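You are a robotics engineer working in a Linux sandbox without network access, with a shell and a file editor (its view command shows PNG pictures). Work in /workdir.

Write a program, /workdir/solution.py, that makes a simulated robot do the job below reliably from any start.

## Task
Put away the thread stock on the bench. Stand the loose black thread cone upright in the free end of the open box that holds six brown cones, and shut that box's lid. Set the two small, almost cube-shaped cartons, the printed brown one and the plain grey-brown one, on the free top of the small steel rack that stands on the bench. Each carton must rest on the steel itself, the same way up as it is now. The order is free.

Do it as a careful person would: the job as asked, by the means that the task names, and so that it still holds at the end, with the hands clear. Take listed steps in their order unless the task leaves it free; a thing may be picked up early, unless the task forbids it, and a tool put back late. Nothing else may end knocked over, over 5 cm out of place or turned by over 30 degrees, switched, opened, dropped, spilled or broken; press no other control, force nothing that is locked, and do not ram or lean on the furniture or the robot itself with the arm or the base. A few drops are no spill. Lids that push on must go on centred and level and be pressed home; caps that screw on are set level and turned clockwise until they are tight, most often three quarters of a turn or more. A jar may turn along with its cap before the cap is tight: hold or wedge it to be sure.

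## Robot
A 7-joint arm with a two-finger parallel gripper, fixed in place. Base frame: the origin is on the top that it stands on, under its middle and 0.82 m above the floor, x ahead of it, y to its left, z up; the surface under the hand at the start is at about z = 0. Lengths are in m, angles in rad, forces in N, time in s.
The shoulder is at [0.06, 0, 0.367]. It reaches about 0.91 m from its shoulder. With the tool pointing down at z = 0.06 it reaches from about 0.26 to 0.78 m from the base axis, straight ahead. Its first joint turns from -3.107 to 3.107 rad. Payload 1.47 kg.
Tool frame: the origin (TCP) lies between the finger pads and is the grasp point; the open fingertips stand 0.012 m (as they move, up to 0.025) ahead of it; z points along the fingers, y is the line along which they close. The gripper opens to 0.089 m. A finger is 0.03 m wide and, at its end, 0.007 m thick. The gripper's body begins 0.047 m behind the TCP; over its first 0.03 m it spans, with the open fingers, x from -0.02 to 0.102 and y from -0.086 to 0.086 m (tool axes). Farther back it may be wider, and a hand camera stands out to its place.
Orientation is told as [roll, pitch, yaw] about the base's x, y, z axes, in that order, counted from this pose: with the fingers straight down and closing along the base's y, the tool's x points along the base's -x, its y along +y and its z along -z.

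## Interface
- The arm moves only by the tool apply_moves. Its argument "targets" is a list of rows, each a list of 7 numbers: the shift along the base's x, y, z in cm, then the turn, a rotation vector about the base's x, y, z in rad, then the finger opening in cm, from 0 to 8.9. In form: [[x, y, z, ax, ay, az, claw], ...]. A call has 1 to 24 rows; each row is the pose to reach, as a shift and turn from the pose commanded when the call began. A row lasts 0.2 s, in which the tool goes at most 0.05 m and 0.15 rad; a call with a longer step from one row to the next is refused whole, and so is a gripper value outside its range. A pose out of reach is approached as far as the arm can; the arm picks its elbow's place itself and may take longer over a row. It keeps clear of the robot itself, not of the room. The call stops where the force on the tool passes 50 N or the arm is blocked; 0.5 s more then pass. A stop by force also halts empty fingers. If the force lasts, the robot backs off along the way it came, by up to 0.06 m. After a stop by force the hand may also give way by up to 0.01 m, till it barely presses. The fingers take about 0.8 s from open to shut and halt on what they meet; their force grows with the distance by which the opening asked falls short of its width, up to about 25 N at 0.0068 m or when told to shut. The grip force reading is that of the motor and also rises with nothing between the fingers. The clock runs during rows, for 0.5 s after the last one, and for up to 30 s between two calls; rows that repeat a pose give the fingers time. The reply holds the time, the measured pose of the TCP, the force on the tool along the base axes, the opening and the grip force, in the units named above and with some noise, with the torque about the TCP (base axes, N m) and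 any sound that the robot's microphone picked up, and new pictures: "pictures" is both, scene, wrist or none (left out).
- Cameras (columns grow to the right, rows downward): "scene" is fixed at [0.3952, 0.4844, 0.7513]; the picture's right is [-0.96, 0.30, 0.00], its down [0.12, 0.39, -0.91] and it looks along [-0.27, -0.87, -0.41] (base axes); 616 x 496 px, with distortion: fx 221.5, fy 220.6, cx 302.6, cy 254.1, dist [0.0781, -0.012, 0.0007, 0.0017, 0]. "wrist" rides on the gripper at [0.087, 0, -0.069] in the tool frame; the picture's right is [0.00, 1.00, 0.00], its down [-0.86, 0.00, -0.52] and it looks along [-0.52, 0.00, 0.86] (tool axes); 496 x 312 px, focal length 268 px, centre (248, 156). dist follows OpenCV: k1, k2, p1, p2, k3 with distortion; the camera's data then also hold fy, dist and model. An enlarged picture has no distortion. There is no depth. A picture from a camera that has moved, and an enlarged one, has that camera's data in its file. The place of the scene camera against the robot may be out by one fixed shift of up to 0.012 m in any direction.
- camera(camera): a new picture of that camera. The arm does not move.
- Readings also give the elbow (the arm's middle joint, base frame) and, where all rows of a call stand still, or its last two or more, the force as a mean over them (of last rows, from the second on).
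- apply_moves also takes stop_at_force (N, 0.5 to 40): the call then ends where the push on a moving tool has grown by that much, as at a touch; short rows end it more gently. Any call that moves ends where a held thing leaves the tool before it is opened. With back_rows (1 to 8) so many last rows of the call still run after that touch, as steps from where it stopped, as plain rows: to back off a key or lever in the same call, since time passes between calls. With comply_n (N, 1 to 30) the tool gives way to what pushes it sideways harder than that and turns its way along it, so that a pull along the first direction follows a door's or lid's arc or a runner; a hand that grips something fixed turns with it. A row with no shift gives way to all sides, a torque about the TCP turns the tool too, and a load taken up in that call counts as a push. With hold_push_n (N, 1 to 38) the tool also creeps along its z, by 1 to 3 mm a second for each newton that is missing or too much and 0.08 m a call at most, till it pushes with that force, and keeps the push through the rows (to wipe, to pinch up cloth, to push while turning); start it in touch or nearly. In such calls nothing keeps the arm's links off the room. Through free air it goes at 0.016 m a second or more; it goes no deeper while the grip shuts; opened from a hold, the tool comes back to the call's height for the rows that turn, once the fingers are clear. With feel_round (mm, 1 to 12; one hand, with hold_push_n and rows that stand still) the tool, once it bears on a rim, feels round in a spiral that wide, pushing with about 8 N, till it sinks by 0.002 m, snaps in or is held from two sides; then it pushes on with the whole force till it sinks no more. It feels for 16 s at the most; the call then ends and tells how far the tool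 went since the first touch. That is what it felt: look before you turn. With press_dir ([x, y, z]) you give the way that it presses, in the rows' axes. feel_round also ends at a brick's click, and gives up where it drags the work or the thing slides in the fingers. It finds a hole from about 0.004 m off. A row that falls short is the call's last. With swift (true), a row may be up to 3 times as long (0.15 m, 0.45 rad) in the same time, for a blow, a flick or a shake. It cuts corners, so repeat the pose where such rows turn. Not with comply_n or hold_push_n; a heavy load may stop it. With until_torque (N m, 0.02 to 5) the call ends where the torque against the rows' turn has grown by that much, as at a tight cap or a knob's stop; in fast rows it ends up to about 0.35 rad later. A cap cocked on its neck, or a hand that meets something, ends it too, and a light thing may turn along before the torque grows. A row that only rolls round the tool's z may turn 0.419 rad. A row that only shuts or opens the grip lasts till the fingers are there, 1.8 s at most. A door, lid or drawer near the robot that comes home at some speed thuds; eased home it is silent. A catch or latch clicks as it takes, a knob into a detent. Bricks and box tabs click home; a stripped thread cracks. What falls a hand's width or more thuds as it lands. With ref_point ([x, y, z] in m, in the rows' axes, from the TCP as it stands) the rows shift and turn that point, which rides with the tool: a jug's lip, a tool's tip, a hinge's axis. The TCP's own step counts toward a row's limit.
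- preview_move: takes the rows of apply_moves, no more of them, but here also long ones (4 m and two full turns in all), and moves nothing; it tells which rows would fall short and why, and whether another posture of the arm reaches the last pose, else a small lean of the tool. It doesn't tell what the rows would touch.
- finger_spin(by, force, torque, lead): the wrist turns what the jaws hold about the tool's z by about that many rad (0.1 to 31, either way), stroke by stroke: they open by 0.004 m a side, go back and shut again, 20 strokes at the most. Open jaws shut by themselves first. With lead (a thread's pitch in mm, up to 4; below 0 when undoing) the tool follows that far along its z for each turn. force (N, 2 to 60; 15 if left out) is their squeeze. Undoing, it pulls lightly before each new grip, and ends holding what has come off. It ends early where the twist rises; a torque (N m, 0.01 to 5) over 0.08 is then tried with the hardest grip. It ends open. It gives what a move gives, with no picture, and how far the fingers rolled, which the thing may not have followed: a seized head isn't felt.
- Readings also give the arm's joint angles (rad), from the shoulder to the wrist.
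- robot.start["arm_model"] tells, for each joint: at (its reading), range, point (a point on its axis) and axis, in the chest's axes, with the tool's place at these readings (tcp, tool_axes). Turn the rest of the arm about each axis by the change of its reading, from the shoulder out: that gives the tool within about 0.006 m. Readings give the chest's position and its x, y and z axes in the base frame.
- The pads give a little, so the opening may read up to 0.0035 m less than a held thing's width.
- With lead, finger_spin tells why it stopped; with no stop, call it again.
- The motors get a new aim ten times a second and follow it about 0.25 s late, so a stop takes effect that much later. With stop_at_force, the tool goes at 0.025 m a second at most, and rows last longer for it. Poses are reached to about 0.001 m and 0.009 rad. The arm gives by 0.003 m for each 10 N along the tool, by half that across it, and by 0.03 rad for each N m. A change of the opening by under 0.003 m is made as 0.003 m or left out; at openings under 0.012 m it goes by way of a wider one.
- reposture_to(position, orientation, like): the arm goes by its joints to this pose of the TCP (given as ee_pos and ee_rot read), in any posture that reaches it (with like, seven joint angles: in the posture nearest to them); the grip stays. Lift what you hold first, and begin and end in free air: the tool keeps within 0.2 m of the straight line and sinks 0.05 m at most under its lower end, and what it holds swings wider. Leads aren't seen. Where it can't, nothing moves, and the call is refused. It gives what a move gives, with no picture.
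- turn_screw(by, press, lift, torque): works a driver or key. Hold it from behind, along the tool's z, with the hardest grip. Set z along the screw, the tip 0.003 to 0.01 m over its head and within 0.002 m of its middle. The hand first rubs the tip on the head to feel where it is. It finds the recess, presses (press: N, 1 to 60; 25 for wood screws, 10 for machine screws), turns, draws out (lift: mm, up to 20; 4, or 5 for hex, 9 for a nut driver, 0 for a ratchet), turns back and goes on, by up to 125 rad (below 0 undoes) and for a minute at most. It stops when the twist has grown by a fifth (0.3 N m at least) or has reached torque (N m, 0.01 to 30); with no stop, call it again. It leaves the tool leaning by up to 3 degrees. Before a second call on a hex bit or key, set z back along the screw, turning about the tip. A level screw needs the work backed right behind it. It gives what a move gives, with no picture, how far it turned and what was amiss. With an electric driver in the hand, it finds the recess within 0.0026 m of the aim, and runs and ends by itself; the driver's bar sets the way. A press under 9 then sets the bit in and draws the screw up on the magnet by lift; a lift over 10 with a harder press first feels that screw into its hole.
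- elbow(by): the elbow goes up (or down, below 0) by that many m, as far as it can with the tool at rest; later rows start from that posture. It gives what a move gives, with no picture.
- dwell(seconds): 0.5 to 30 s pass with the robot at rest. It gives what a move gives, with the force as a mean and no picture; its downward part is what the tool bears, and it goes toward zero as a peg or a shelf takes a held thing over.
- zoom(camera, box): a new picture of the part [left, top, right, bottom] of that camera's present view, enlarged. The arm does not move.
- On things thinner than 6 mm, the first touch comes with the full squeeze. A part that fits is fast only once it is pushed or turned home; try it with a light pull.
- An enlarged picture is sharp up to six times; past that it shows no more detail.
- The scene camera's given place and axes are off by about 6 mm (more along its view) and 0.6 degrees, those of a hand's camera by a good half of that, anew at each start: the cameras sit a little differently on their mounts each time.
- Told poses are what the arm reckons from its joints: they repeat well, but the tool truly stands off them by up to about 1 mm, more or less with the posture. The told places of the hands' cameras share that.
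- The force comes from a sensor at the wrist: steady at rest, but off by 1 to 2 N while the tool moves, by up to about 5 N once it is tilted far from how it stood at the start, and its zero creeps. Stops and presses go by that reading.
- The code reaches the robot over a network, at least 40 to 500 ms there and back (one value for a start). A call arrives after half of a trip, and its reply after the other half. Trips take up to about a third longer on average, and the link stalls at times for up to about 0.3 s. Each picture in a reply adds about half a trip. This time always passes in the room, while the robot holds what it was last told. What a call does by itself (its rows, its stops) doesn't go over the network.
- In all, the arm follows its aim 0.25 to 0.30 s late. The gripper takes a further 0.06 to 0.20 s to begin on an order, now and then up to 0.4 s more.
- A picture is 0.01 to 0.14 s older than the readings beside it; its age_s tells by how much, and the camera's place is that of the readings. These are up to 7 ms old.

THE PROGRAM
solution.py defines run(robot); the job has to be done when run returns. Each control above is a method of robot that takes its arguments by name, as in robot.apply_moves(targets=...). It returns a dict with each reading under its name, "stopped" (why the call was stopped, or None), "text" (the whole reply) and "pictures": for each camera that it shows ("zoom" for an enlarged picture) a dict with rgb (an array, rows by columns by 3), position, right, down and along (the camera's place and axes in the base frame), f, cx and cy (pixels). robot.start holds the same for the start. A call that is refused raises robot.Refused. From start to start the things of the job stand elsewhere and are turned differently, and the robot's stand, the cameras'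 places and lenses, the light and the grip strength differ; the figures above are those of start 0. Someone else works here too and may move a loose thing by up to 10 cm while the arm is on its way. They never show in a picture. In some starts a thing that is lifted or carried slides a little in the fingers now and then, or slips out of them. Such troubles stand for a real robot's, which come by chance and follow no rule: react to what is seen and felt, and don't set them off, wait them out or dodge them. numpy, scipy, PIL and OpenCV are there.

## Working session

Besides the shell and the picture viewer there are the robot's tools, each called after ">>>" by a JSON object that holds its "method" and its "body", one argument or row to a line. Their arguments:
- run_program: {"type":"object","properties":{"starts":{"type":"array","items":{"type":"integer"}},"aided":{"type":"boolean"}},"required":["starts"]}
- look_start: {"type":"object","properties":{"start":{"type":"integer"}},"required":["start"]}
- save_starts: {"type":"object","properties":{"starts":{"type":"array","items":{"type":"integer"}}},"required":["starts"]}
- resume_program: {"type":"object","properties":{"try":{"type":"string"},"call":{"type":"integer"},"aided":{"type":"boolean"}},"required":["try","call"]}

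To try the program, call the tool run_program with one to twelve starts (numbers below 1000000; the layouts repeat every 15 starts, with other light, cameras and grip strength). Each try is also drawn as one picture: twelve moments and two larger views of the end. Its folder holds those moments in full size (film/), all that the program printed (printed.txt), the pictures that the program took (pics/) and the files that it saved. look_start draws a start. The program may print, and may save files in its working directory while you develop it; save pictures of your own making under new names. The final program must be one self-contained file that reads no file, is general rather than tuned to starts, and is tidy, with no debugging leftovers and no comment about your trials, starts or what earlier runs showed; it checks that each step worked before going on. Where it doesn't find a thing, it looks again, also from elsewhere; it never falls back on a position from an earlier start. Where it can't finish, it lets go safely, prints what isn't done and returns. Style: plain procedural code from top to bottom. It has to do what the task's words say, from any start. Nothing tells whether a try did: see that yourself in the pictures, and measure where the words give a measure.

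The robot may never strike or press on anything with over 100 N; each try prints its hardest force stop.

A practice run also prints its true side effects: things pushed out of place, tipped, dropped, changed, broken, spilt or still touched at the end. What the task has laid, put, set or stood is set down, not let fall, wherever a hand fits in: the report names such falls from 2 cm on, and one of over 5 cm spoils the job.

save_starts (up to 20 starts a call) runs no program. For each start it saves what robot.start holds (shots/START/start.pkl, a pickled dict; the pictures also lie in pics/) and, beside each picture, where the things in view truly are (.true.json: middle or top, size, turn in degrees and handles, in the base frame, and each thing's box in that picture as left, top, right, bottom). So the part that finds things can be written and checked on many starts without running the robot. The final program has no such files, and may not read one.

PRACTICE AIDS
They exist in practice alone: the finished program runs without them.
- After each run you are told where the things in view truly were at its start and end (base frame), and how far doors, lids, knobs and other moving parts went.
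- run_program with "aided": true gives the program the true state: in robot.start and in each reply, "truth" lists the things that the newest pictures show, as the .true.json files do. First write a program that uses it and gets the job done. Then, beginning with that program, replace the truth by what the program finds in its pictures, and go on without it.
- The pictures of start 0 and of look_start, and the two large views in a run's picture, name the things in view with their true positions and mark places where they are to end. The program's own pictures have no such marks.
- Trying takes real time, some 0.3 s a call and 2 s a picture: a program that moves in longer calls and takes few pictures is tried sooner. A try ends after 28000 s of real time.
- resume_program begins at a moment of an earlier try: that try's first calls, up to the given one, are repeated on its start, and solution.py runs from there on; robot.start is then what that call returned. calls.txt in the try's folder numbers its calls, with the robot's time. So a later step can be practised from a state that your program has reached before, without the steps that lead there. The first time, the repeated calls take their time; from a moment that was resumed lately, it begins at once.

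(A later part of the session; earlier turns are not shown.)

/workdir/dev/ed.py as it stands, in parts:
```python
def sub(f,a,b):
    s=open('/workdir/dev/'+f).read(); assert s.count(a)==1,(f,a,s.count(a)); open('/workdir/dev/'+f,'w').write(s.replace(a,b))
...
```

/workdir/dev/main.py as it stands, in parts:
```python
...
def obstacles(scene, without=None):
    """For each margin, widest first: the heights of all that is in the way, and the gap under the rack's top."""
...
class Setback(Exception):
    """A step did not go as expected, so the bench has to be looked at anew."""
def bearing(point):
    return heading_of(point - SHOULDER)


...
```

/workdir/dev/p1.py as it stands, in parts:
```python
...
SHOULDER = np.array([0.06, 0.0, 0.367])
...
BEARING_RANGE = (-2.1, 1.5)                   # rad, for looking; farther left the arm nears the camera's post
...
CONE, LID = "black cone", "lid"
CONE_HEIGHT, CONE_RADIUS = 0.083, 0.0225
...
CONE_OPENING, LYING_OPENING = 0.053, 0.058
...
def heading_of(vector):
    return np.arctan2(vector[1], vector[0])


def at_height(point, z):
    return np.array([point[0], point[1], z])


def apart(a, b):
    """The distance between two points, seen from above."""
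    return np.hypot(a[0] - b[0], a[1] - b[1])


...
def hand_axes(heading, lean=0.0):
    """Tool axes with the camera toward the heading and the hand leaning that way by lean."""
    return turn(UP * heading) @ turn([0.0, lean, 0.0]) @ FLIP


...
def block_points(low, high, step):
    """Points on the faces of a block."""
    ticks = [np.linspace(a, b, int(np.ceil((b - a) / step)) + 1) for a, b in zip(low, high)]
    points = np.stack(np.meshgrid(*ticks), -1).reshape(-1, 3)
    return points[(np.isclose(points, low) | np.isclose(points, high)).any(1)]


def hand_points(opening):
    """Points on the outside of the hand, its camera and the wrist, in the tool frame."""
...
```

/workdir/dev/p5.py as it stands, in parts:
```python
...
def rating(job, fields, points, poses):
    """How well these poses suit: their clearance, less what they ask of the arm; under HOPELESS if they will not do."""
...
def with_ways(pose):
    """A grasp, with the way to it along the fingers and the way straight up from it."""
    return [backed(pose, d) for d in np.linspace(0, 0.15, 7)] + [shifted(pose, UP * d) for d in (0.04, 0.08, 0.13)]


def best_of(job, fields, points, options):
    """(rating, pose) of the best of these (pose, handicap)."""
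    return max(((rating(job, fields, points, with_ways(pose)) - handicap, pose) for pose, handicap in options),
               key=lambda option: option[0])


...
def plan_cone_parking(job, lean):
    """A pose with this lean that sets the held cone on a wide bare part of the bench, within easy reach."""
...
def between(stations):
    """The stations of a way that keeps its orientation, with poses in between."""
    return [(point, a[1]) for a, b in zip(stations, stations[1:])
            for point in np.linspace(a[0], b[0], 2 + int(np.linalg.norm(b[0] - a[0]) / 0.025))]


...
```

```bash
cd /workdir; cat dev/p3.py
```

```text
def surface_height(views, top, angle, size, span):
    """The height within span of top's at which the views agree best about this patch, and how well."""
    grid = make_grid(top, np.array(size) / 2, 0.002, angle)
    levels = top[2] + np.arange(-span, span + 1e-6, 0.001)
    scores = [agreement(views, grid, z, (5, 5)).mean() for z in levels]
    return levels[np.argmax(scores)], max(scores)


def sharpness(views, point):
    """How well the views agree that something small lies at this point."""
    return agreement(views, make_grid(point, 0.008, 0.002), point[2], (5, 5)).mean()


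def box_outlines():
    return BOX_SIZE, tuple(np.array(BOX_SIZE) - 2 * BOX_WALL)


def hinge_of(box):
    return box["top"] - box["front"] * BOX_SIZE[1] / 2


def on_lid(box, angle, distance):
    """The point on the lid's middle line, this far from the hinge, when it stands open by this angle."""
    return hinge_of(box) + (box["front"] * np.cos(angle) + UP * np.sin(angle)) * distance


def lid_strength(views, box, angle):
    """How clearly the views show the outline of a lid that stands open by this angle."""
    along = np.cross(UP, box["front"]) * BOX_SIZE[0] / 2
    hinge, edge = hinge_of(box), on_lid(box, angle, LID_LENGTH)
    return np.mean([line_strength(views, a, b) for a, b in
                    ((hinge - along, edge - along), (hinge + along, edge + along), (edge - along, edge + along))])


def find_box(views):
    """The open box: a tight group of cone tubes, the rim round them, and the lid on one long side."""
    found = [(top, value) for top, value in find_tubes(views, covered_grid(views, 0.0015), BROWN_CONE_TOP, True)
             if sharpness(views, top) > 0.55]
    groups = [[tube for tube in found if apart(tube[0], (a + b) / 2) < 0.063] for a, _ in found for b, _ in found]
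    group = max(groups, key=lambda members: sum(value for _, value in members), default=[])
    if len(group) < 5:
        return None
    tubes = np.array([point for point, _ in group])
    long_way = heading_of(np.linalg.svd(tubes - tubes.mean(0))[2][0])
    box = find_rectangle(views, at_height(tubes.mean(0), BOX_RIM), box_outlines(), 0.065, long_way, 0.5)
    along = level(box["angle"])
    box["free_way"] = along * np.sign((box["top"] - tubes.mean(0)) @ along)
    first_cone = ((tubes - box["top"]) @ box["free_way"]).max()
    box["free_span"] = (first_cone + CONE_RADIUS, BOX_SIZE[0] / 2 - BOX_WALL)
    lids = [{"front": side * np.cross(UP, along), "lid": angle}
            for side in (-1, 1) for angle in np.radians(np.arange(70, 135, 1.5))]
    return box | max(lids, key=lambda lid: lid_strength(views, box | lid, lid["lid"]))


def in_free_end(box, point):
    return within(box, BOX_SIZE, point) and (point - box["top"]) @ box["free_way"] > box["free_span"][0] + 0.01


def bench_colour(views, heights):
    colour, _ = overlay(views, heights["grid"], 0.0)
    return np.median(colour[share_at(heights, 0.0, 0.003) > 0], 0)


def bare_spots(heights):
    """Places where the bench top is plainly seen to be free, each with the share of free top farther round it."""
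    near, wide = (cv2.blur(share_at(heights, 0.0, 0.007), (size, size))[::12, ::12] for size in (25, 65))
    return [(grid_point(heights["grid"], 12 * column, 12 * row, 0.0), wide[row, column])
            for row, column in np.argwhere(near > 0.6)]


def find_cone(views, scene):
    """The loose black cone: a tube at its height, not among the brown ones, over a body darker than the bench."""
    box, found = scene["box"], []
    for top, value in find_tubes(views, covered_grid(views, 0.0015), CONE_HEIGHT, True):
        if box and within(box, np.array(BOX_SIZE) + 0.03, top):
            if not in_free_end(box, top):
                continue
            top = top + UP * BOX_FLOOR
        darkness = scene["bench"][0] - mean_colour(views, at_height(top, 0.02), 0.0, (0.02, 0.02))[0]
        score = value * sharpness(views, top)
        if darkness > 0.3 and score > 0.2:
            found.append({"top": top, "score": score})
    return max(found, key=lambda cone: cone["score"], default=None)


def find_lying_cone(views, scene, near, reach, least):
    """The black cone on its side within reach of a place: a grey tapered body between the light ends of its tube."""
    grid = make_grid(near, reach + 0.05, 0.001)
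    colour, seen = overlay(views, grid, LYING_HEIGHT)
    black = np.float32(np.clip(((scene["bench"] - colour) @ [0.25, 2.5, 0.0] - 0.25) / 0.4, 0, 1) * (seen > 0.05))
    light = np.float32(np.clip(colour[..., 0] - scene["bench"][0], -0.6, 0.3) * (seen > 0.05))
    possible = raise_blocks(grid, np.zeros_like(light), known_blocks(scene, CONE)) == 0
    possible &= np.hypot(*(np.indices(light.shape) - len(light) // 2)) < reach / grid["cell"]
    offsets = np.dstack(np.meshgrid(*[np.arange(-50, 51) * grid["cell"]] * 2))
    best = {"score": least}
    for angle in np.radians(np.arange(0, 360, 4)):
        along, across = offsets @ level(angle)[:2], abs(offsets @ level(angle + np.pi / 2)[:2])
        beyond = np.maximum(abs(along - 0.002) - 0.029, across - 0.0185 + 0.1 * along)
        ends = 3 * ((abs(along - 0.036) < 0.004) & (across < 0.006)) + ((abs(along + 0.032) < 0.003) & (across < 0.018))
        body, border, ends = (np.float32(part / part.sum()) for part in (beyond < 0, abs(beyond - 0.004) < 0.004, ends))
        fit = cv2.filter2D(black, -1, body - border) + 0.3 * cv2.filter2D(light, -1, ends - body)
        _, score, _, (column, row) = cv2.minMaxLoc(fit * possible)
        if score > best["score"]:
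            best = {"score": score, "top": grid_point(grid, column, row, 2 * LYING_HEIGHT), "angle": angle}
    return best if "top" in best else None


def find_other_cones(views, scene):
    """The tops of the taller cones near the black one that are not yet known; they are too slim for the height map."""
    known = [scene[CONE]["top"]] + scene["other cones"]
    return [top for top, value in find_tubes(views, make_grid(known[0], 0.22, 0.0015), OTHER_CONE_TOP, False)
            if value > 0.4 and min(apart(top, other) for other in known) > 0.03
            and not (scene["box"] and within(scene["box"], BOX_SIZE, top))]


def find_carton(views, heights, scene, name):
    """An upright carton on the bench or on a known thing: a lone level top of its size, height and colour."""
    grid, kind, found = heights["grid"], CARTONS[name], []
    bench = np.zeros_like(heights["height"])
    supports = raise_blocks(grid, bench, known_blocks(scene, name))
    for base in (bench, np.where(supports > 0, supports, np.inf)):
        share = share_at(heights, base + kind["height"] - TOP_SAG / 2, 0.009)
        lone = cv2.blur(share, (19, 19)) - 0.7 * cv2.blur(share, (51, 51))
        for column, row, _ in peaks(lone * np.isfinite(base), 19, 0.3, 8):
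            near = grid_point(grid, column, row, base[row, column] + kind["height"] - TOP_SAG)
            if abs(near[2] - supports[row, column]) < 0.025:
                continue
            carton = find_rectangle(views, near, kind["outlines"], 0.03)
            filled = mean_inside(grid, share, carton["top"], carton["angle"], kind["size"])
            around = mean_inside(grid, share, carton["top"], carton["angle"], np.array(kind["size"]) + 0.08)
            light, redness, _ = mean_colour(views, carton["top"], carton["angle"], (0.08, 0.045)) - scene["bench"]
            if filled > 0.6 and filled - around > 0.3 and kind["redness"][0] < redness < kind["redness"][1] and light > -0.6:
                found.append(carton | {"score": carton["score"] + filled - around})
    return max(found, key=lambda carton: carton["score"], default=None)


def find_rack(views, heights):
    """The rack's free top: the largest level patch well above the bench, and its edges."""
    grid = heights["grid"]
    _, z, (column, row) = max((patch.max(), z, cv2.minMaxLoc(patch)[3]) for z in np.arange(0.16, 0.34, 0.005)
                              for patch in [blur(share_at(heights, z, 0.004), 14)])
    near = grid_point(grid, column, row, z)
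    near[2], _ = surface_height(views, near, 0.0, (0.1, 0.1), 0.008)
    rack = find_rectangle(views, near, (RACK_FREE_SIZE,), 0.055)
    if mean_inside(grid, share_at(heights, near[2], 0.008), rack["top"], rack["angle"], RACK_FREE_SIZE) < 0.45:
        return None
    depth, width = RACK_FREE_SIZE
    rack["front"] = level(rack["angle"]) * np.sign((SHOULDER - rack["top"]) @ level(rack["angle"]))
    raised = np.float32((heights["height"] > near[2] - 0.01) & (heights["trust"] > 0.3))
    open_way = min((side * np.cross(UP, rack["front"]) for side in (-1, 1)), key=lambda way: mean_inside(
        grid, raised, rack["top"] + way * (width / 2 + 0.06), rack["angle"], (depth * 0.7, 0.07)))
    for out, along in ((open_way * width / 2, rack["front"] * depth / 2), (rack["front"] * depth / 2, open_way * width / 2)):
        rack["top"] = max((rack["top"] + out / np.linalg.norm(out) * shift for shift in np.arange(-0.02, 0.02, 0.001)),
                          key=lambda top: line_strength(views, top + out - along, top + out + along))
    return rack | {"open_way": open_way}


# ---------------------------------------------------------------- clearance

def known_blocks(scene, without):
    """(middle of the top, angle, size) of everything whose shape is known."""
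    blocks = [(PLATE_TOP, 0.0, PLATE_SIZE)]
    blocks += [(at_height(SHOULDER, 0.45), angle, (0.13, 0.06)) for angle in np.arange(4) * np.pi / 4]
    cones = scene["other cones"] + ([scene[CONE]["top"]] if scene[CONE] and without != CONE else [])
    blocks += [(top, angle, (0.044, 0.02)) for top in cones for angle in np.arange(4) * np.pi / 4]
    blocks += [(scene[name]["top"] + UP * TOP_SAG, scene[name]["angle"], kind["size"])
               for name, kind in CARTONS.items() if scene[name] and name != without]
    rack, box = scene["rack"], scene["box"]
    if rack:
        blocks.append((rack["top"], rack["angle"], np.array(RACK_FREE_SIZE) + 0.016))
        corner = rack["top"] + rack["front"] * (RACK_FREE_SIZE[0] - RACK_LEG) / 2 + rack["open_way"] * (RACK_FREE_SIZE[1] - RACK_LEG) / 2
        blocks.append((corner - UP * RACK_SHEET, rack["angle"], (RACK_LEG + 0.012,) * 2))
        for beyond, width in ((0.07, 0.14), (0.25, 0.22)):
            stock = rack["top"] - rack["open_way"] * (RACK_FREE_SIZE[1] / 2 + beyond) + UP * 0.1
            blocks.append((stock, rack["angle"], (RACK_FREE_SIZE[0], width)))
        wall = rack["top"] - rack["front"] * (RACK_FREE_SIZE[0] / 2 + 0.1)
        blocks.append((at_height(wall, 1.5), rack["angle"], (0.2, 2.0)))
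    if box and box["lid"] < 0.1:
        blocks.append((box["top"], box["angle"], BOX_SIZE))
    elif box:
        (length, width), (taken, _) = BOX_SIZE, box["free_span"]
        for side in (-1, 1):
            blocks.append((box["top"] + side * box["front"] * (width - BOX_WALL) / 2, box["angle"], (length, BOX_WALL)))
        blocks.append((box["top"] + box["free_way"] * (length - BOX_WALL) / 2, box["angle"], (BOX_WALL, width)))
        blocks.append((box["top"] + box["free_way"] * (taken - length / 2) / 2, box["angle"], (taken + length / 2, width)))
        for share in np.linspace(0.1, 1.0, 10):
            blocks.append((on_lid(box, box["lid"], share * LID_LENGTH), box["angle"], (length, 0.006)))
    return blocks


def paint(grid, field, top, angle, size, combine):
    """Within a rectangle, replace the field by combine(field)."""
    inside = np.zeros(field.shape, np.uint8)
    outline = grid_cells(grid, corners(top, angle, size))
    cv2.fillConvexPoly(inside, (outline * 16).round().astype(np.int32), 1, shift=4)
    field[inside > 0] = combine(field[inside > 0])


def raise_blocks(grid, field, blocks):
    """A copy of a field of heights with these blocks standing in it."""
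    field = field.copy()
    for top, angle, size in blocks:
        paint(grid, field, top, angle, size, lambda old: np.maximum(old, top[2]))
    return field


def clutter_heights(scene, heights):
    """The height map without its specks and without the things whose shape is known."""
    grid = heights["grid"]
    field = cv2.medianBlur(np.where(heights["trust"] > 0.33, heights["height"], 0).astype(np.float32), 5)
    for top, angle, size in known_blocks(scene, None):
        paint(grid, field, top, angle, np.array(size) + 0.05, lambda old: np.where(old < top[2] + 0.015, 0, old))
    paint(grid, field, PLATE_TOP, 0.0, np.array(PLATE_SIZE) + 0.02, lambda old: 0)
    if scene["box"]:
        paint(grid, field, scene["box"]["top"], scene["box"]["angle"], np.array(BOX_SIZE) + 0.02, lambda old: 0)
    field = cv2.morphologyEx(field, cv2.MORPH_OPEN, np.ones((5, 5)))
    field = cv2.erode(cv2.morphologyEx(field, cv2.MORPH_CLOSE, np.ones((9, 9))), np.ones((3, 3)))
    to_coarse = np.column_stack([np.eye(2) * ROOM["cell"] / grid["cell"], grid_cells(grid, ROOM["map"][:, 2])])
    return cv2.warpAffine(field, to_coarse, ROOM["shape"], flags=cv2.INTER_NEAREST | cv2.WARP_INVERSE_MAP)


def obstacles(scene, without=None):
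    """For each margin, widest first: the heights of all that is in the way, and the gap under the rack's top."""
    rack, blocks = scene["rack"], known_blocks(scene, without)
    ceiling = rack["top"][2] - RACK_SHEET if rack else 0.0
    lower = [block for block in blocks
             if not (rack and block[0][2] > ceiling + 0.01 and within(rack, np.add(RACK_FREE_SIZE, (0, 0.28)), block[0]))]
    tops, floors = (raise_blocks(ROOM, scene["clutter"], some) for some in (blocks, lower))
    discs = [cv2.getStructuringElement(cv2.MORPH_ELLIPSE, (2 * round(m / ROOM["cell"]) + 1,) * 2) for m in MARGINS]
    return [(margin, cv2.dilate(tops, disc) + margin, cv2.dilate(floors, disc) + margin, ceiling - margin)
            for disc, margin in zip(discs, MARGINS)]


def clearance(fields, points, pose):
    """The widest margin that these points of the tool frame keep in a pose; below 0 if they collide."""
    points = pose[0] + points @ pose[1].T
    columns, rows = grid_cells(ROOM, points).round().astype(int).clip(0, ROOM["shape"][0] - 1).T
    z = points[:, 2]
    for margin, tops, floors, ceiling in fields:
        if ((z > tops[rows, columns]) | ((z > floors[rows, columns]) & (z < ceiling))).all():
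            return margin
    return -0.01
```

```bash
cd /workdir; head -c 29000 dev/p5.py
```

```text
# ---------------------------------------------------------------- surveying

def look_from(job, poses):
    """Views from those of these poses that the hand can take up in free air."""
    fields, views = obstacles(job["scene"]), []
    set_opening(job, 0.0)
    for pose in map(into_reach, poses):
        if clearance(fields, hand_points(0.0), pose) >= 0.02:
            travel(job, pose)
            views.append(look(job))
    if len(views) < 3:
        raise Setback("there is no room to look from")
    return views


def sweep(job, low, high):
    """Views down on the bench along two arcs between these bearings, from other places each time."""
    low, high = np.clip([low, high], *BEARING_RANGE)
    angles = np.linspace(low, high, int(np.ceil((high - low) / 0.3)) + 1 + job["surveys"] // 3)
    places = [(SWING_RADII[1], angle, -np.pi / 2) for angle in angles] + [(0.28, angle, np.pi / 2) for angle in angles[::-1]]
    z = 0.565 - 0.015 * job["surveys"]
    return look_from(job, [(at_height(SHOULDER, z) + radius * level(angle), hand_axes(angle + roll, -0.4))
                           for radius, angle, roll in places])


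def look_round(job, point, variant=0):
    """Views of one place from six sides; each variant has viewpoints of its own."""
    inner = np.clip(apart(point, SHOULDER) - 0.15, 0.3, 0.52)
    z = 0.5 + max(point[2] - 0.1, 0.0) / 2 + 0.02 * (variant % 2)
    poses = []
    for outward, side in ((0.0, -1), (0.0, 0), (0.0, 1), (0.1, 1), (0.1, 0), (0.1, -1)):
        angle = np.clip(bearing(point), *BEARING_RANGE) + side * (0.12 - 0.02 * (variant % 3)) / (inner + outward)
        camera = at_height(SHOULDER, z) + (inner + outward) * level(angle)
        aim = turn(level(angle - np.pi / 2) * 0.5 * np.arctan2((point - camera) @ level(angle), z - point[2]))
        axes = aim @ hand_axes(angle + np.copysign(np.pi / 2, bearing(point)), 0.1 - CAMERA_TILT)
        poses.append((camera - axes @ CAMERA, axes))
    return look_from(job, poses)


def find_things(job, views, heights, names):
    """Note where the views show these things; None for those that they do not show."""
    scene = job["scene"]
    scene.update(dict.fromkeys(names))
    for name in names:
        if name == "rack":
            scene[name] = find_rack(views, heights)
        elif name == "box":
            scene[name] = find_box(views)
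        elif name == CONE:
            scene[name] = find_cone(views, scene)
            if scene[name] is None and name in job["last seen"]:
                scene[name] = find_lying_cone(views, scene, job["last seen"][name], 0.2, 0.65)
        else:
            scene[name] = find_carton(views, heights, scene, name)
        if scene[name]:
            job["last seen"][name] = scene[name]["top"]
            if name == CONE:
                scene["other cones"] += find_other_cones(views, scene)


def survey(job):
    """Look over the bench about the hand, on later calls all of it, and map it with the things not yet found."""
    scene, here = job["scene"], bearing(job["pose"][0])
    missing = [name for name in THINGS if scene[name] is None]
    job["surveys"] += 1
    views = sweep(job, *((here - 1.25, here + 1.25) if job["surveys"] == 1 else BEARING_RANGE))
    job["mount"] = calibrate(views, job["mount"])
    find_things(job, views, measure_heights(views), [name for name in missing if name in ("rack", "box")])
    if scene["box"] and ("box" in missing or CONE in missing):
        views += look_round(job, scene["box"]["top"], job["surveys"] - 1)
    heights = measure_heights(views)
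    scene["bench"], scene["bare spots"] = bench_colour(views, heights), bare_spots(heights)
    find_things(job, views, heights, [name for name in missing if name != "rack"])
    scene["clutter"] = clutter_heights(scene, heights)


def look_again(job, names, variant):
    """Find these things anew about the places where they were last."""
    names = [name for name in names if name in job["last seen"]]
    views = [view for name in names for view in look_round(job, job["last seen"][name], variant)]
    if views:
        find_things(job, views, measure_heights(views), names)


def locate(job, names):
    """Make sure that the places of these things are known."""
    for _ in range(2):
        if job["surveys"] < SURVEYS and not all(job["scene"][name] for name in names):
            survey(job)
    for name in names:
        if job["scene"][name] is None:
            raise Setback(f"the {name} was not found")


def confirm_outline(view, thing, outlines):
    """The thing's top as a close view shows it, if it still stands where it was found."""
    here = find_rectangle([view], thing["top"], outlines, 0.008, thing["angle"], 0.1)
    anywhere = fit_rectangle([view], thing["top"], np.radians(np.arange(0, 180, 3)), outlines, 0.1, 0.0015)
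    if here["score"] < max(0.25, anywhere["score"] - 0.05):
        raise Setback("it does not stand where it should")
    return here


def confirm_tube(view, top, reach):
    """The top of the cone's tube as a close view shows it, if it stands within reach of this place."""
    tubes = [point for point, _ in find_tubes([view], make_grid(top, reach + 0.025, 0.0005), top[2], True)
             if apart(point, top) < reach]
    if not tubes:
        raise Setback(f"the {CONE} does not stand where it should")
    return tubes[0]


def confirm_cone(job, view):
    """The cone's top as a close view shows it, if it still stands or lies where it was found."""
    cone = job["scene"][CONE]
    if not is_lying(cone):
        return confirm_tube(view, cone["top"], 0.012)
    seen = find_lying_cone([view], job["scene"], cone["top"], 0.02, 0.4)
    if seen is None or abs(np.sin(seen["angle"] - cone["angle"])) > 0.25:
        raise Setback(f"the {CONE} does not lie where it should")
    across = level(cone["angle"] + np.pi / 2)
    return cone["top"] + across * ((seen["top"] - cone["top"]) @ across)


# ---------------------------------------------------------------- choosing hand poses

def rating(job, fields, points, poses):
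    """How well these poses suit: their clearance, less what they ask of the arm; under HOPELESS if they will not do."""
    twist, bend, roll = posture(poses[0])[4:]
    strain = max(6 * overreach(pose) + 0.2 * overreach(pose, 0.025) for pose in poses)
    strain += 0.001 * abs(roll) + 0.02 * max(0.0, abs(roll) - EASY_ROLL) + 0.02 * max(0.0, abs(twist) - 1.6)
    strain += 0.05 * np.hypot(*poses[0][1][:2, 2]) * max(0.0, 0.4 - bend)
    strain += 0.02 * sum(np.linalg.norm(poses[0][0] - point) < 0.015 and np.linalg.norm(poses[0][1] - axes) < 0.3
                         for point, axes in job["failed poses"])
    room = min(clearance(fields, points, pose) for pose in poses) if strain < 0.2 else -1.0
    return (min(room, 0.016) if room >= 0 else -0.06) + 0.1 * room - strain


def with_ways(pose):
    """A grasp, with the way to it along the fingers and the way straight up from it."""
    return [backed(pose, d) for d in np.linspace(0, 0.15, 7)] + [shifted(pose, UP * d) for d in (0.04, 0.08, 0.13)]


def best_of(job, fields, points, options):
    """(rating, pose) of the best of these (pose, handicap)."""
    return max(((rating(job, fields, points, with_ways(pose)) - handicap, pose) for pose, handicap in options),
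               key=lambda option: option[0])


def in_hand(pose, points):
    return (points - pose[0]) @ pose[1]


def carton_points(carton, size, depth):
    """Points on a block of this size from a carton's top down to this depth."""
    points = block_points((-size[0] / 2, -size[1] / 2, -depth), (size[0] / 2, size[1] / 2, 0.0), 0.012)
    return carton["top"] + points @ turn(UP * carton["angle"]).T


def cone_points(cone):
    """Points on the black cone as it stands or lies."""
    points = np.array([radius * level(angle) + UP * (z - CONE_HEIGHT / 2) for angle in np.arange(12) * np.pi / 6
                       for z, radius in ((0.0, CONE_RADIUS), (0.035, 0.019), (0.072, 0.016), (CONE_HEIGHT, TUBE_RADIUS))])
    if is_lying(cone):
        return at_height(cone["top"], LYING_HEIGHT) + points @ turn(level(cone["angle"] + np.pi / 2) * LYING_TILT).T
    return cone["top"] + points - UP * CONE_HEIGHT / 2


def is_lying(cone):
    return "angle" in cone


def lean_of(pose):
    return np.arcsin(-pose[1][2, 0])


def cone_grip_point(top):
    return top - UP * (CONE_HEIGHT - CONE_GRASP_HEIGHT)


def plan_cone_grasp(job, fields, lean):
    point = cone_grip_point(job["scene"][CONE]["top"])
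    return best_of(job, fields, hand_points(CONE_OPENING),
                   [((point, hand_axes(heading, lean)), 0.0) for heading in np.radians(np.arange(0, 360, 15))])


def plan_cone_place(job, fields, lean):
    box = job["scene"]["box"]
    middle = at_height(box["top"], BOX_FLOOR + CONE_GRASP_HEIGHT) + box["free_way"] * np.mean(box["free_span"])
    return best_of(job, fields, hand_points(CONE_OPENING),
                   [((middle + box["front"] * shift, hand_axes(heading_of(box["front"]) + angle, lean)),
                     0.1 * abs(shift) + 0.0005 * abs(angle))
                    for shift in (0.0, 0.007, 0.014) for angle in np.radians(np.arange(-180, 180, 15))])


def plan_cone(job):
    """(rating, grasp) that suits both the cone's place and the box; the hand keeps its lean between them."""
    fields = obstacles(job["scene"], CONE)
    plans = []
    for lean in np.arange(-0.5, 0.51, 0.1):
        (taking, grasp), (putting, _) = plan_cone_grasp(job, fields, lean), plan_cone_place(job, fields, lean)
        plans.append((min(taking, putting) + 0.2 * (taking + putting) - 0.004 * abs(lean), grasp))
    return max(plans, key=lambda plan: plan[0])


def plan_cone_rescue(job):
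    """(rating, grasp, lean to set it down with) for a cone that lies or is too far off to go straight into the box."""
    cone, fields = job["scene"][CONE], obstacles(job["scene"], CONE)
    if not is_lying(cone):
        return max(((*plan_cone_grasp(job, fields, lean), lean) for lean in np.arange(-0.8, 0.61, 0.1)), key=lambda plan: plan[0])
    plans, axis = [], level(cone["angle"])
    fingers = np.vstack([hand_points(CONE_WIDTH), hand_points(LYING_OPENING)])
    for side, lean, cant in product((1, -1), np.arange(-1.05, 0.66, 0.1), (0.0, -0.15, 0.15, -0.25, 0.25, -0.35, 0.35)):
        axes, up = turn(axis * cant) @ hand_axes(heading_of(side * axis), lean), turn(axis * cant) @ UP
        above = (0.0045 - (fingers @ axes[2]).min() - LYING_HEIGHT) / up[2]
        grasp = at_height(cone["top"], LYING_HEIGHT) + up * above, axes
        score = rating(job, fields, hand_points(LYING_OPENING), with_ways(grasp)) - 0.02 * abs(cant) - 0.004 * abs(lean)
        upright = lean - side * LYING_TILT
        release = np.clip(upright, -1.0, 0.6)
        if above < 0.023:
            rights = abs(upright - release) < 0.15
            plans.append((score + 0.015 * rights, grasp, release if rights else lean))
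    return max(plans, key=lambda plan: plan[0])


def plan_cone_parking(job, lean):
    """A pose with this lean that sets the held cone on a wide bare part of the bench, within easy reach."""
    scene = job["scene"]
    z = -(job["held"]["own points"] @ hand_axes(0.0, lean)[2]).min()
    spots = sorted(((0.3 * apart(spot, scene["box"]["top"]) - room, spot) for spot, room in scene["bare spots"]
                    if 0.4 < apart(spot, SHOULDER) < 0.62 and BEARING_RANGE[0] < bearing(spot) < BEARING_RANGE[1]),
                   key=lambda spot: spot[0])
    if not spots:
        raise Setback("there is no bare spot on the bench")
    around = block_points((-0.05, -0.05, 0.03 - z), (0.05, 0.05, 0.05 - z), 0.02) @ hand_axes(0.0, lean)
    return best_of(job, obstacles(scene, CONE), np.vstack([hand_points(LYING_OPENING), around]),
                   [((at_height(spot, z), hand_axes(heading, lean)), 0.02 * handicap)
                    for handicap, spot in spots[:16] for heading in np.radians(np.arange(0, 360, 20))])[1]


def carton_opening(name):
    return min(OPEN, CARTONS[name]["size"][1] + 0.013)


def way_in(grasp, sidestep):
    """The stations on the way to a grasp; a sidestep leads in under the rack's edge."""
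    outside = shifted(grasp, sidestep)
    return [backed(outside, 0.15), backed(outside, 0.075)] + [backed(grasp, 0.07)] * bool(sidestep.any()) + [grasp]


def way_out(grasp, sidestep):
    return [shifted(grasp, UP * 0.02), shifted(grasp, UP * 0.02 + sidestep), shifted(grasp, UP * 0.12 + sidestep)]


def between(stations):
    """The stations of a way that keeps its orientation, with poses in between."""
    return [(point, a[1]) for a, b in zip(stations, stations[1:])
            for point in np.linspace(a[0], b[0], 2 + int(np.linalg.norm(b[0] - a[0]) / 0.025))]


def plan_carton(job, name):
    """(rating, grasp, sidestep) across the carton's narrow way."""
    kind, carton, rack = CARTONS[name], job["scene"][name], job["scene"]["rack"]
    fields, hand = obstacles(job["scene"], name), hand_points(carton_opening(name))
    point = carton["top"] + UP * (TOP_SAG - CARTON_GRASP_DEPTH)
    plans = []
    for sidestep in (rack["front"] * distance for distance in (0.0, 0.04, 0.08)):
        for heading in (carton["angle"], carton["angle"] + np.pi):
            for lean in np.arange(-0.5, 0.51, 0.1):
                for shift in (0.0, -0.01, 0.01, -0.02, 0.02):
                    grasp = point + level(heading) * shift, hand_axes(heading, lean)
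                    load = in_hand(grasp, carton_points(carton, np.array(kind["size"]) - 0.02, 0.05))
                    score = min(rating(job, fields, hand, between(way_in(grasp, sidestep)[::-1])),
                                rating(job, fields, np.vstack([hand, load]), between([grasp] + way_out(grasp, sidestep))))
                    plans.append((score - 0.012 * abs(lean) - 0.4 * abs(shift) - 0.1 * np.linalg.norm(sidestep), grasp, sidestep))
        if max(plan[0] for plan in plans) > 0.005:
            break
    return max(plans, key=lambda plan: plan[0])


def plan_carton_place(job, name):
    """(pose, carton's top) for the held carton on the rack: at the back if that is free, else in front."""
    kind, rack, grasp = CARTONS[name], job["scene"]["rack"], job["held"]["grasp"]
    carton = job["scene"][name]
    points = np.vstack([hand_points(carton_opening(name)), in_hand(grasp, carton_points(carton, kind["size"], 0.05))])
    offset = (grasp[0] - carton["top"]) @ grasp[1]
    tops = [rack["top"] + rack["front"] * slot + rack["open_way"] * 0.008 + UP * (kind["height"] - TOP_SAG) for slot in RACK_SLOTS]
    turns = [hand_axes(heading_of(side * rack["open_way"]), lean_of(grasp)) for side in (1, -1)]
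    _, place = best_of(job, obstacles(job["scene"], name), points,
                       [((top + axes @ offset, axes), 0.025 * number) for number, top in enumerate(tops) for axes in turns])
    return place, place[0] - place[1] @ offset


def plan_lid_sweep(job):
    """The path on which the shut fingertips swing the lid over, from behind it to the box's rim."""
    box = job["scene"]["box"]
    fields = obstacles(job["scene"] | {"box": None})
    angles = np.linspace(min(box["lid"] + 0.45, 2.35), 0.2, 16)
    tips = [on_lid(box, angle + 0.1, 0.085) - box["front"] * 0.012 * np.sin(angle) for angle in angles]
    tips = [tips[0] - box["front"] * 0.02] + tips[1:-1] + [on_lid(box, 0.0, 0.085) + UP * 0.028]
    paths = []
    for shift in (0.0, -0.04, 0.04, -0.08, 0.08):
        for lean in np.arange(-0.4, 0.41, 0.1):
            for side in (1, -1):
                axes = turn(level(bearing(box["top"]) + np.pi / 2) * lean) @ hand_axes(heading_of(side * box["front"]))
                path = [backed((tip + box["free_way"] * shift, axes), fingertip_reach(0.0)) for tip in tips]
                path = [shifted(path[0], UP * 0.08)] + path
                score = rating(job, fields, hand_points(0.0), path[:2] + path[5::4] + [shifted(path[-1], -UP * 0.03)])
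                paths.append((score - 0.05 * abs(shift) - 0.02 * abs(lean) + 0.002 * side, path))
    return max(paths, key=lambda path: path[0])[1]


# ---------------------------------------------------------------- the job

def reach_to(job, station, grasp):
    """Go on toward a grasp, stopping at the first touch, and remember the way back."""
    job["way back"].insert(0, job["pose"])
    try:
        move(job, [station], 0.025, stop_at_force=4)
    except Setback:
        job["failed poses"].append(grasp)
        raise


def take_up(job, name, width, squeeze, points, sidestep):
    """Close on a thing of this width and shape, check that it is held and lift it."""
    grasp, opening = job["pose"], job["opening"]
    set_opening(job, width - squeeze)
    job["held"] = {"name": name, "least width": width - 0.012, "opening": opening, "grasp": grasp,
                   "home": shifted(grasp, sidestep), "own points": in_hand(grasp, points),
                   "points": in_hand(grasp, np.vstack([points, points - UP * SLIDE]))}
    check_grip(job)
    move(job, way_out(grasp, sidestep), 0.08)
    job["way back"] = []


def let_go(job):
    """Open the fingers as wide as they came and rise from the thing."""
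    held, job["held"] = job["held"], None
    job["last seen"][held["name"]] = job["pose"][0]
    set_opening(job, held["opening"])
    move(job, [shifted(job["pose"], UP * 0.07)], 0.05)


def set_down(job, place):
    """Lower what is held by touch until it stands at this pose, and let go."""
    touched = feel_down(job, place[0][2] - 0.018, 3)
    if not touched or job["pose"][0][2] > place[0][2] + SLIDE + 0.005:
        job["failed poses"].append(place)
        raise Setback(f"the {job['held']['name']} did not come to rest at the expected height")
    let_go(job)


def confirm_box(job, view):
    """Check the box's place in a close view; returns by how much it had to be corrected."""
    box = job["scene"]["box"]
    shift = confirm_outline(view, box, box_outlines())["top"] - box["top"]
    box["top"] = box["top"] + shift
    return shift


def take_cone(job, grasp):
    cone = job["scene"][CONE]
    set_opening(job, LYING_OPENING if is_lying(cone) else CONE_OPENING)
    travel(job, backed(grasp, 0.15))
    for distance in (0.07, 0.0):
        top = confirm_cone(job, look(job))
        grasp, cone["top"] = shifted(grasp, top - cone["top"]), top
        reach_to(job, backed(grasp, distance), grasp)
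    take_up(job, CONE, CONE_WIDTH, 0.018, cone_points(cone), np.zeros(3))


def rescue_cone(job):
    """Bring the cone to a bare part of the bench, upright if the grasp allows it, and find it there."""
    score, grasp, lean = plan_cone_rescue(job)
    if score < HOPELESS:
        raise Setback(f"no grasp reaches the {CONE}")
    take_cone(job, grasp)
    place = plan_cone_parking(job, lean)
    travel(job, shifted(place, UP * (SLIDE + 0.04)))
    set_down(job, place)
    look_again(job, (CONE,), 0)
    locate(job, (CONE,))


def stow_cone(job):
    """Stand the black cone in the free end of the box."""
    scene = job["scene"]
    locate(job, ("box", CONE))
    for _ in range(3):
        score, grasp = (-1.0, None) if is_lying(scene[CONE]) else plan_cone(job)
        if score > HOPELESS / 2:
            break
        if in_free_end(scene["box"], scene[CONE]["top"]) and not is_lying(scene[CONE]):
            return
        rescue_cone(job)
    else:
        raise Setback(f"no grasp takes the {CONE} into the box")
    take_cone(job, grasp)

    _, place = plan_cone_place(job, obstacles(scene, CONE), lean_of(grasp))
    travel(job, shifted(place, UP * 0.15))
    place = shifted(place, confirm_box(job, look(job)))
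    move(job, [shifted(place, UP * 0.135)], 0.08)
    set_down(job, place)
    move(job, [shifted(place, UP * 0.11), backed(shifted(place, UP * 0.05), 0.1)], 0.08)
    view = look(job)
    confirm_box(job, view)
    scene[CONE]["top"] = confirm_tube(view, at_height(place[0], BOX_FLOOR + CONE_HEIGHT), 0.02)


def shut_lid(job):
    """Swing the lid over and press it home."""
    box = job["scene"]["box"]
    path = plan_lid_sweep(job)
    set_opening(job, 0.0)
    travel(job, path[0])
    move(job, path[1:2], 0.025, stop_at_force=4)
    move(job, path[2:], 0.05)
    tip_drop = -(hand_points(0.0) @ path[-1][1].T)[:, 2].min()
    for force in (15, 25, 38):
        touched = feel_down(job, BOX_RIM + tip_drop - 0.02, force)
        if job["pose"][0][2] - tip_drop < BOX_RIM + 0.004:
            break
    move(job, [shifted(job["pose"], UP * 0.05), backed(shifted(job["pose"], UP * 0.05), 0.08)], 0.08)
    views = [look(job)]
    move(job, [shifted(job["pose"], box["free_way"] * 0.06)], 0.1)
    views.append(look(job))
    z, _ = surface_height(views, on_lid(box, 0.0, 0.09), box["angle"], (0.22, 0.02), 0.015)
    if not touched or z > BOX_RIM + 0.006:
        raise Setback("the lid is not down")
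    box["lid"] = 0.0


def rests_on_rack(scene, name):
    carton, rack = scene[name], scene["rack"]
    return (abs(carton["top"][2] - CARTONS[name]["height"] - rack["top"][2]) < 0.01
            and all(within(rack, RACK_FREE_SIZE, corner) for corner in corners(carton["top"], carton["angle"], CARTONS[name]["size"])))


def shelve_carton(job, name):
    """Set a carton on the rack's free top."""
    locate(job, ("rack", name))
    kind, carton = CARTONS[name], job["scene"][name]
    score, grasp, sidestep = plan_carton(job, name)
    if score < HOPELESS and rests_on_rack(job["scene"], name):
        return
    set_opening(job, carton_opening(name))
    travel(job, way_in(grasp, sidestep)[0])
    for station in range(1, len(way_in(grasp, sidestep))):
        seen = confirm_outline(look(job), carton, kind["outlines"])
        twist = turn(UP * (seen["angle"] - carton["angle"]))
        grasp = seen["top"] + twist @ (grasp[0] - carton["top"]), twist @ grasp[1]
        carton.update(seen)
        reach_to(job, way_in(grasp, sidestep)[station], grasp)
    take_up(job, name, kind["size"][1], 0.005, carton_points(carton, kind["size"], kind["height"]), sidestep)

    place, top = plan_carton_place(job, name)
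    travel(job, shifted(place, UP * (SLIDE + 0.03)))
    set_down(job, place)
    move(job, [backed(shifted(place, UP * 0.04), 0.08)], 0.08)
    carton.update(top=top, angle=heading_of(place[1][:, 0]))
    carton.update(confirm_outline(look(job), carton, kind["outlines"]))


def clear_hand(job):
    """After a setback: draw back, and return what is held to where it stood."""
    way, job["way back"] = job["way back"], []
    follow(job, way or [into_reach(shifted(job["pose"], UP * 0.1))], 0.025, stop_at_force=15)
    if job["held"]:
        home = job["held"]["home"]
        travel(job, shifted(home, UP * 0.12))
        feel_down(job, home[0][2] - 0.012, 3)
        let_go(job)


def recover(job, name, attempt):
    """Get ready to try a step anew; a box whose lid hides the cones keeps its known place."""
    clear_hand(job)
    box = job["scene"]["box"]
    look_again(job, {CONE: ("box", CONE), LID: ("box",)}.get(name, (name,)), attempt)
    if name == LID and (job["scene"]["box"] is None or apart(job["scene"]["box"]["top"], box["top"]) > 0.15):
        job["scene"]["box"], job["last seen"]["box"] = box, box["top"]


def persist(job, name, step, *arguments):
    """Carry out a step, anew after each setback; returns whether it got done."""
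    troubles = Setback, job["robot"].Refused
    for attempt in range(TRIES):
        try:
            if attempt:
                recover(job, name, attempt)
            step(job, *arguments)
            return True
        except troubles as trouble:
            print(f"{name}: {trouble}")
    with suppress(*troubles):
        clear_hand(job)
    with suppress(*troubles):
        if job["held"]:
            feel_down(job, 0.03, 3)
            let_go(job)
    return False


def easier_first(job):
    """The cartons' names; taking the one with more room first makes room for the other."""
    scene = job["scene"]
    return sorted(CARTONS, key=lambda name: -plan_carton(job, name)[0] if scene[name] and scene["rack"] else 2.0)


def run(robot):
    scene = dict.fromkeys(THINGS) | {"other cones": [], "bare spots": [], "clutter": np.zeros(ROOM["shape"], np.float32)}
    job = {"robot": robot, "scene": scene, "opening": OPEN, "mount": np.zeros(6), "held": None,
           "surveys": 0, "last seen": {}, "way back": [], "failed poses": []}
    record(job, robot.start)

    done = {CONE: persist(job, CONE, stow_cone)}
    done[LID] = done[CONE] and persist(job, LID, shut_lid)
    for name in easier_first(job):
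        done[name] = persist(job, name, shelve_carton, name)

    with suppress(Setback, robot.Refused):
        follow(job, [into_reach(shifted(job["pose"], UP * 0.05))], 0.1)
    left = [name for name in done if not done[name]]
    print("Not done: " + ", ".join(left) if left else "The job is done.")
```

```bash
cd /workdir; tail -c +29001 dev/p5.py; cat dev/mc.py
```

```text
import sys,copy; sys.path.insert(0,'dev')
from d9 import *
from main import *
cv2.setNumThreads(1)
def scene_of(s):
    f=f'dev/scene{s}.pkl'
    if not os.path.exists(f):
        views,m,hm=get(s)
        scene = dict.fromkeys(THINGS) | {"other cones": [], "bare spots": [], "clutter": np.zeros(ROOM["shape"], np.float32)}
        job={'scene':scene,'last seen':{}}
        scene["bench"], scene["bare spots"] = bench_colour(views, hm), bare_spots(hm)
        find_things(job,views,hm,list(THINGS)); scene['clutter']=clutter_heights(scene,hm)
        pickle.dump(scene,open(f,'wb'))
    return pickle.load(open(f,'rb'))
I=(np.zeros(3),np.eye(3))
def free(sc,name,pts):
    pts=pts[pts[:,2]>0.012]
    return clearance(obstacles(sc,name),pts,I)>=0.004
def samples(s,kind,n,seed=0):
    rng=np.random.default_rng(seed+s); base=scene_of(s); k=0
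    while k<n:
        sc=copy.deepcopy(base); a=rng.uniform(0,2*np.pi); d=rng.uniform(0.05,0.1)
        if kind in('stand','lie'):
            sc[CONE]['top']=sc[CONE]['top']+level(a)*d
            if not free(sc,CONE,np.vstack([cone_points(sc[CONE]),cone_points(sc[CONE])+UP*0.013])): continue
            if kind=='lie': sc[CONE]={'top':at_height(sc[CONE]['top']-level(a)*0.04,0.038),'angle':a+np.pi+rng.normal()*0.15}
            name=CONE
        else:
            sc['box']['lid']=0.0; sc[CONE]=None
            job={'scene':sc,'failed poses':[]}
            if 'order' not in base: base['order']=easier_first(job)
            name=base['order'][k%2]
            if k%2: sc[base['order'][0]]={'top':sc['rack']['top']+sc['rack']['front']*RACK_SLOTS[0]+UP*0.095,'angle':sc['rack']['angle']+np.pi/2}
            sc[name]['top']=sc[name]['top']+level(a)*d; sc[name]['angle']+=rng.normal()*0.15
            if not free(sc,name,carton_points(sc[name],CARTONS[name]['size'],0.07)): continue
        k+=1
        yield name,{'scene':sc,'failed poses':[]}
if __name__=='__main__':
  kind,n=sys.argv[1],int(sys.argv[2])
  for s in map(int,sys.argv[3:]):
    R=[]; t=time.time()
    for name,job in samples(s,kind,n):
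        if name==CONE:
            r=-1 if kind=='lie' else plan_cone(job)[0]
            if r<HOPELESS/2: r=plan_cone_rescue(job)[0]
        else:
            r=plan_carton(job,name)[0]
        R.append(r)
        if r<-0.03: print('   ',name[:5],job['scene'][name]['top'][:2],round(np.degrees(job['scene'][name].get('angle',0))),round(r,3))
    R=np.array(R); print(kind,s,'bad',(R<HOPELESS).sum(),'poor',(R<-0.02).sum(),'of',n,'%.1fs each'%((time.time()-t)/n),flush=True)
```

```bash
cd /workdir; ps aux --sort=-%cpu | head -5; cat /tmp/bash_jobs.1000/91259b54ec3b/stderr | tail; cat v/mc1.txt
```

```text
USER       PID %CPU %MEM    VSZ   RSS TTY      STAT START   TIME COMMAND
root       956  0.5  0.0      0     0 ?        I    03:05   1:22 [kdamond.0]
root         1  0.4  0.3  66368 13812 ?        S<Ll 02:57   1:11 /process_api --firecracker-init --addr 0.0.0.0:2024 --max-ws-buffer-size 32768 --block-local-connections --log-vsock-port 5002 --control-vsock-port 5001 --listen-vsock-port 2024 --tcp-readiness-only --auth-required
stand 0 bad 0 poor 0 of 30 5.8s each
stand 3 bad 0 poor 0 of 30 4.9s each
stand 7 bad 0 poor 0 of 30 5.9s each
lie 0 bad 0 poor 0 of 30 2.7s each
```

```bash
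cd /workdir/dev; python - <<'EOF'
from ed import *
sub('p5.py','''plans.append((score + 0.015 * rights, grasp, release if rights else lean))''','''plans.append((score + 0.03 * rights, grasp, release if rights else lean))''')
between('p5.py','def plan_cone_parking','def carton_opening','''def plan_cone_parking(job, lean):
    """A pose with this lean that sets the held cone on a wide bare part of the bench, handy for the next grasp."""
    scene, points = job["scene"], job["held"]["own points"]
    fields, hand = obstacles(scene, CONE), hand_points(LYING_OPENING)
    z = -(points @ hand_axes(0.0, lean)[2]).min()
    spots = sorted(((0.3 * apart(spot, scene["box"]["top"]) - room, spot) for spot, room in scene["bare spots"]
                    if 0.4 < apart(spot, SHOULDER) < 0.62 and BEARING_RANGE[0] < bearing(spot) < BEARING_RANGE[1]),
                   key=lambda spot: spot[0])
    if not spots:
        raise Setback("there is no bare spot on the bench")
    options = []
    for (crowding, spot), heading in product(spots[:16], np.radians(np.arange(0, 360, 20))):
        axis, handicap = hand_axes(heading, lean) @ (points[3::4] - points[::4]).mean(0), 0.02 * crowding
        if axis[2] < CONE_HEIGHT / 2:
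            handicap -= rating(job, fields, hand, with_ways((at_height(spot, 0.04), hand_axes(heading_of(axis), 0.55))))
        options.append(((at_height(spot, z), hand_axes(heading, lean)), handicap))
    around = block_points((-0.05, -0.05, 0.03 - z), (0.05, 0.05, 0.05 - z), 0.02) @ hand_axes(0.0, lean)
    return best_of(job, fields, np.vstack([hand, around]), options)[1]


''')
EOF
cat ed.py; cat build.sh; cat tail.py; cat topple.py; grep -n "def plan_cone_parking" -A24 p5.py | tail -6; cat ../v/mc1.txt
```

```text
def sub(f,a,b):
    s=open('/workdir/dev/'+f).read(); assert s.count(a)==1,(f,a,s.count(a)); open('/workdir/dev/'+f,'w').write(s.replace(a,b))
def between(f,a,b,new):
    s=open('/workdir/dev/'+f).read(); i=s.index(a); j=s.index(b,i+1) if b else len(s); open('/workdir/dev/'+f,'w').write(s[:i]+new+s[j:])
cd /workdir/dev; cat p1.py p2.py p3.py p4.py p5.py > main.py
if [ "$1" = final ]; then cp main.py ../solution.py; else cat main.py tail.py > ../solution.py; fi
python3 -m pyflakes main.py 2>/dev/null; python3 -c "import ast;ast.parse(open('/workdir/solution.py').read())"; wc -l main.py


# ---- dev logging
import sys, time, pickle
_run, _record = run, record
np.set_printoptions(precision=4, suppress=True, linewidth=220)
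_last = {}
def record(job, reply):
    _record(job, reply)
    _last["n"] = _last.get("n", -1) + 1
    st = (reply.get("stopped") or "")[:110]
    print(f"  [{_last['n']}] t={reply['t']} pos={reply['ee_pos']} rot={reply['ee_rot']} F={reply['force']} w={reply['grip_width']} g={reply['grip_force']} J={reply['joint angles']} {reply.get('heard') or ''} {st}")
    for t in reply.get("truth", []):
        if t["name"] in ("Sitarvik thread box", "grey thread box") or (t["name"] == "thread cone" and abs(t["size"][2] - 0.083) < 0.002) or (t["name"] == "lid" and abs(t["pivot"][2] - 0.098) < 0.01 and t["now"] > 0.5):
            key = (t.get("pivot") or t["centre"], t.get("yaw"), t.get("tilt"), t.get("now"))
            old = _last.get(t["name"])
            if old is None or np.linalg.norm(np.subtract(old[0], key[0])) > 0.002 or old[2] != key[2] or old[3] != key[3]:
                print("      TRUTH", t["name"], key)
                _last[t["name"]] = key
    return reply
def _logged(name, show):
    f = globals()[name]
    def g(*a, **k):
        t0 = time.process_time()
        try:
            r = f(*a, **k)
        except Setback as e:
            print(f"> {name} SETBACK {e}"); raise
        print(f"> {name} ({time.process_time() - t0:.1f}s)", show(r, *a)); sys.stdout.flush()
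        return r
    globals()[name] = g
def _pose(p): return f"{p[0]} head={np.degrees(heading_of(p[1][:, 0])):.0f} lean={lean_of(p):.2f} J={posture(p)[4:].round(2)}"
_logged("find_things", lambda r, job, views, h, names: (len(views), job["mount"], {k: job["scene"][k] for k in list(names) + ["other cones"]}))
_logged("route", lambda r, job, goal: (round(max(p[0][2] for l, _ in r for p in l), 3), [m for _, m in r]))
_logged("confirm_tube", lambda r, v, top, reach: (r, r - top))
_logged("find_lying_cone", lambda r, *a: r)
_logged("confirm_outline", lambda r, v, th, o: (r, r["top"] - th["top"]))
_logged("plan_cone", lambda r, job: (round(r[0], 4), _pose(r[1])))
_logged("plan_carton", lambda r, job, name: (name, round(r[0], 4), _pose(r[1]), r[2]))
_logged("plan_cone_rescue", lambda r, job: (r[0], _pose(r[1]), r[2]))
_logged("plan_cone_parking", lambda r, job, lean: _pose(r))
_logged("plan_lid_sweep", lambda r, job: (_pose(r[1]), r[-1][0]))
_logged("surface_height", lambda r, *a: r)
_logged("set_down", lambda r, job, place, *a: _pose(place))
def run(robot):
    out = sys.stdout
    sys.stdout = open("log.txt", "w")
    try:
        _run(robot)
    finally:
        sys.stdout.flush(); sys.stdout = out
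        print("".join(l[:200] for l in open("log.txt") if l[0] not in " >")[-900:])


# ---- dev test: lay the cone over first
_stow = stow_cone
def stow_cone(job):
    if "toppled" not in job:
        job["toppled"] = True
        locate(job, ("box", CONE))
        scene = job["scene"]
        seed = int(abs(job["robot"].start["pictures"]["wrist"]["rgb"].astype(int).sum())) % 1000
        rng = np.random.default_rng(seed)
        top = scene[CONE]["top"]
        fields = obstacles(scene, CONE)
        for _ in range(200):
            way = level(heading_of(scene["box"]["front"]) + rng.uniform(-1.9, 1.9))
            axes = hand_axes(bearing(top), -0.3 if apart(top, SHOULDER) > 0.65 else 0.0)
            a, b = (backed((at_height(top, 0.07) + way * d, axes), 0.025) for d in (-0.04, 0.035))
            if min(clearance(fields, hand_points(0.0), p) for p in (a, b)) >= 0.004 and clearance(fields, np.zeros((1, 3)), (at_height(top, 0.04) + way * 0.08, axes)) > 0.02:
                break
        print("TOPPLE", way)
        set_opening(job, 0.0)
        travel(job, shifted(a, UP * 0.1))
        move(job, [a], 0.05)
        move(job, [b], 0.05)
        move(job, [shifted(b, UP * 0.1)], 0.08)
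        job["robot"].dwell(seconds=3)
        raise Setback("toppled for the test")
    _stow(job)
_persist = persist
def persist(job, name, *a):
    return _persist(job, name, *a) if name == CONE else False
247-
248-def carton_opening(name):
249-    return min(OPEN, CARTONS[name]["size"][1] + 0.013)
250-
251-
252-def way_in(grasp, sidestep):
stand 0 bad 0 poor 0 of 30 5.8s each
stand 3 bad 0 poor 0 of 30 4.9s each
stand 7 bad 0 poor 0 of 30 5.9s each
lie 0 bad 0 poor 0 of 30 2.7s each
lie 3 bad 0 poor 0 of 30 2.2s each
```

```bash
cd /workdir; kill -- -$(cat /tmp/bash_jobs.1000/91259b54ec3b/pid); sh dev/build.sh; cat dev/sm.py; cat dev/ev.py
```

```text
1387 main.py
import sys,re,ast,glob
import numpy as np
# summary of runs: setbacks, joint extremes, force stops
for d in sorted(glob.glob(f'/workdir/runs/{sys.argv[1]}*')):
    J=[];n=0;msgs=[];T=0
    for l in open(d+'/log.txt'):
        m=re.match(r'  \[(\d+)\] t=([\d.]+).*J=(\[.*?\])',l)
        if m: n=int(m[1]); T=m[2]; J.append(ast.literal_eval(m[3]))
        elif l[0] not in ' >': msgs.append(f'{n}:{l.strip()[:70]}')
    J=np.array(J); a=abs(J)
    print(d.split('/')[-1],f'calls {n} t={T} |J3|<={a[:,2].max():.2f}@{a[:,2].argmax()} |J5|<={a[:,4].max():.2f}@{a[:,4].argmax()} J6>={J[:,5].min():.2f}@{J[:,5].argmin()} |J7|<={a[:,6].max():.2f}@{a[:,6].argmax()}')
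    for x in msgs: print('    ',x)
import sys,re
# usage: ev.py run from to  (call numbers)  |  ev.py run  (list setbacks)
L=open(f'/workdir/runs/{sys.argv[1]}/log.txt').read().split('\n')
n=-1
for l in L:
    m=re.match(r'  \[(\d+)\]',l)
    if m: n=int(m[1])
    if len(sys.argv)==2:
        if l and l[0] not in ' >': print(n,l[:110])
    elif int(sys.argv[2])<=n<=int(sys.argv[3]):
        if l.startswith(('> plan_carton','> surface','> find_things','> route')) and len(sys.argv)<5: continue
        if l.startswith("> route") and "r" not in sys.argv[4:5]: continue
        l=re.sub(r' rot=\[[^]]*\]','',l); l=re.sub(r' t=[\d.]+','',l)
        l=re.sub(r' F=\[[^]]*\]','',l) if 'j' in sys.argv[4:5] else l
        if len(sys.argv)<5: l=re.sub(r' J=\[[^]]*\]','',l)
        l=l.replace('np.float64','').replace('array','').replace(', ',',').replace('the force on the tool ','').replace('      TRUTH','   T')
        l=re.sub(r'(\.\d{4})\d+',r'\1',l)
        print(l[:150 if len(sys.argv)<5 else 170])
```

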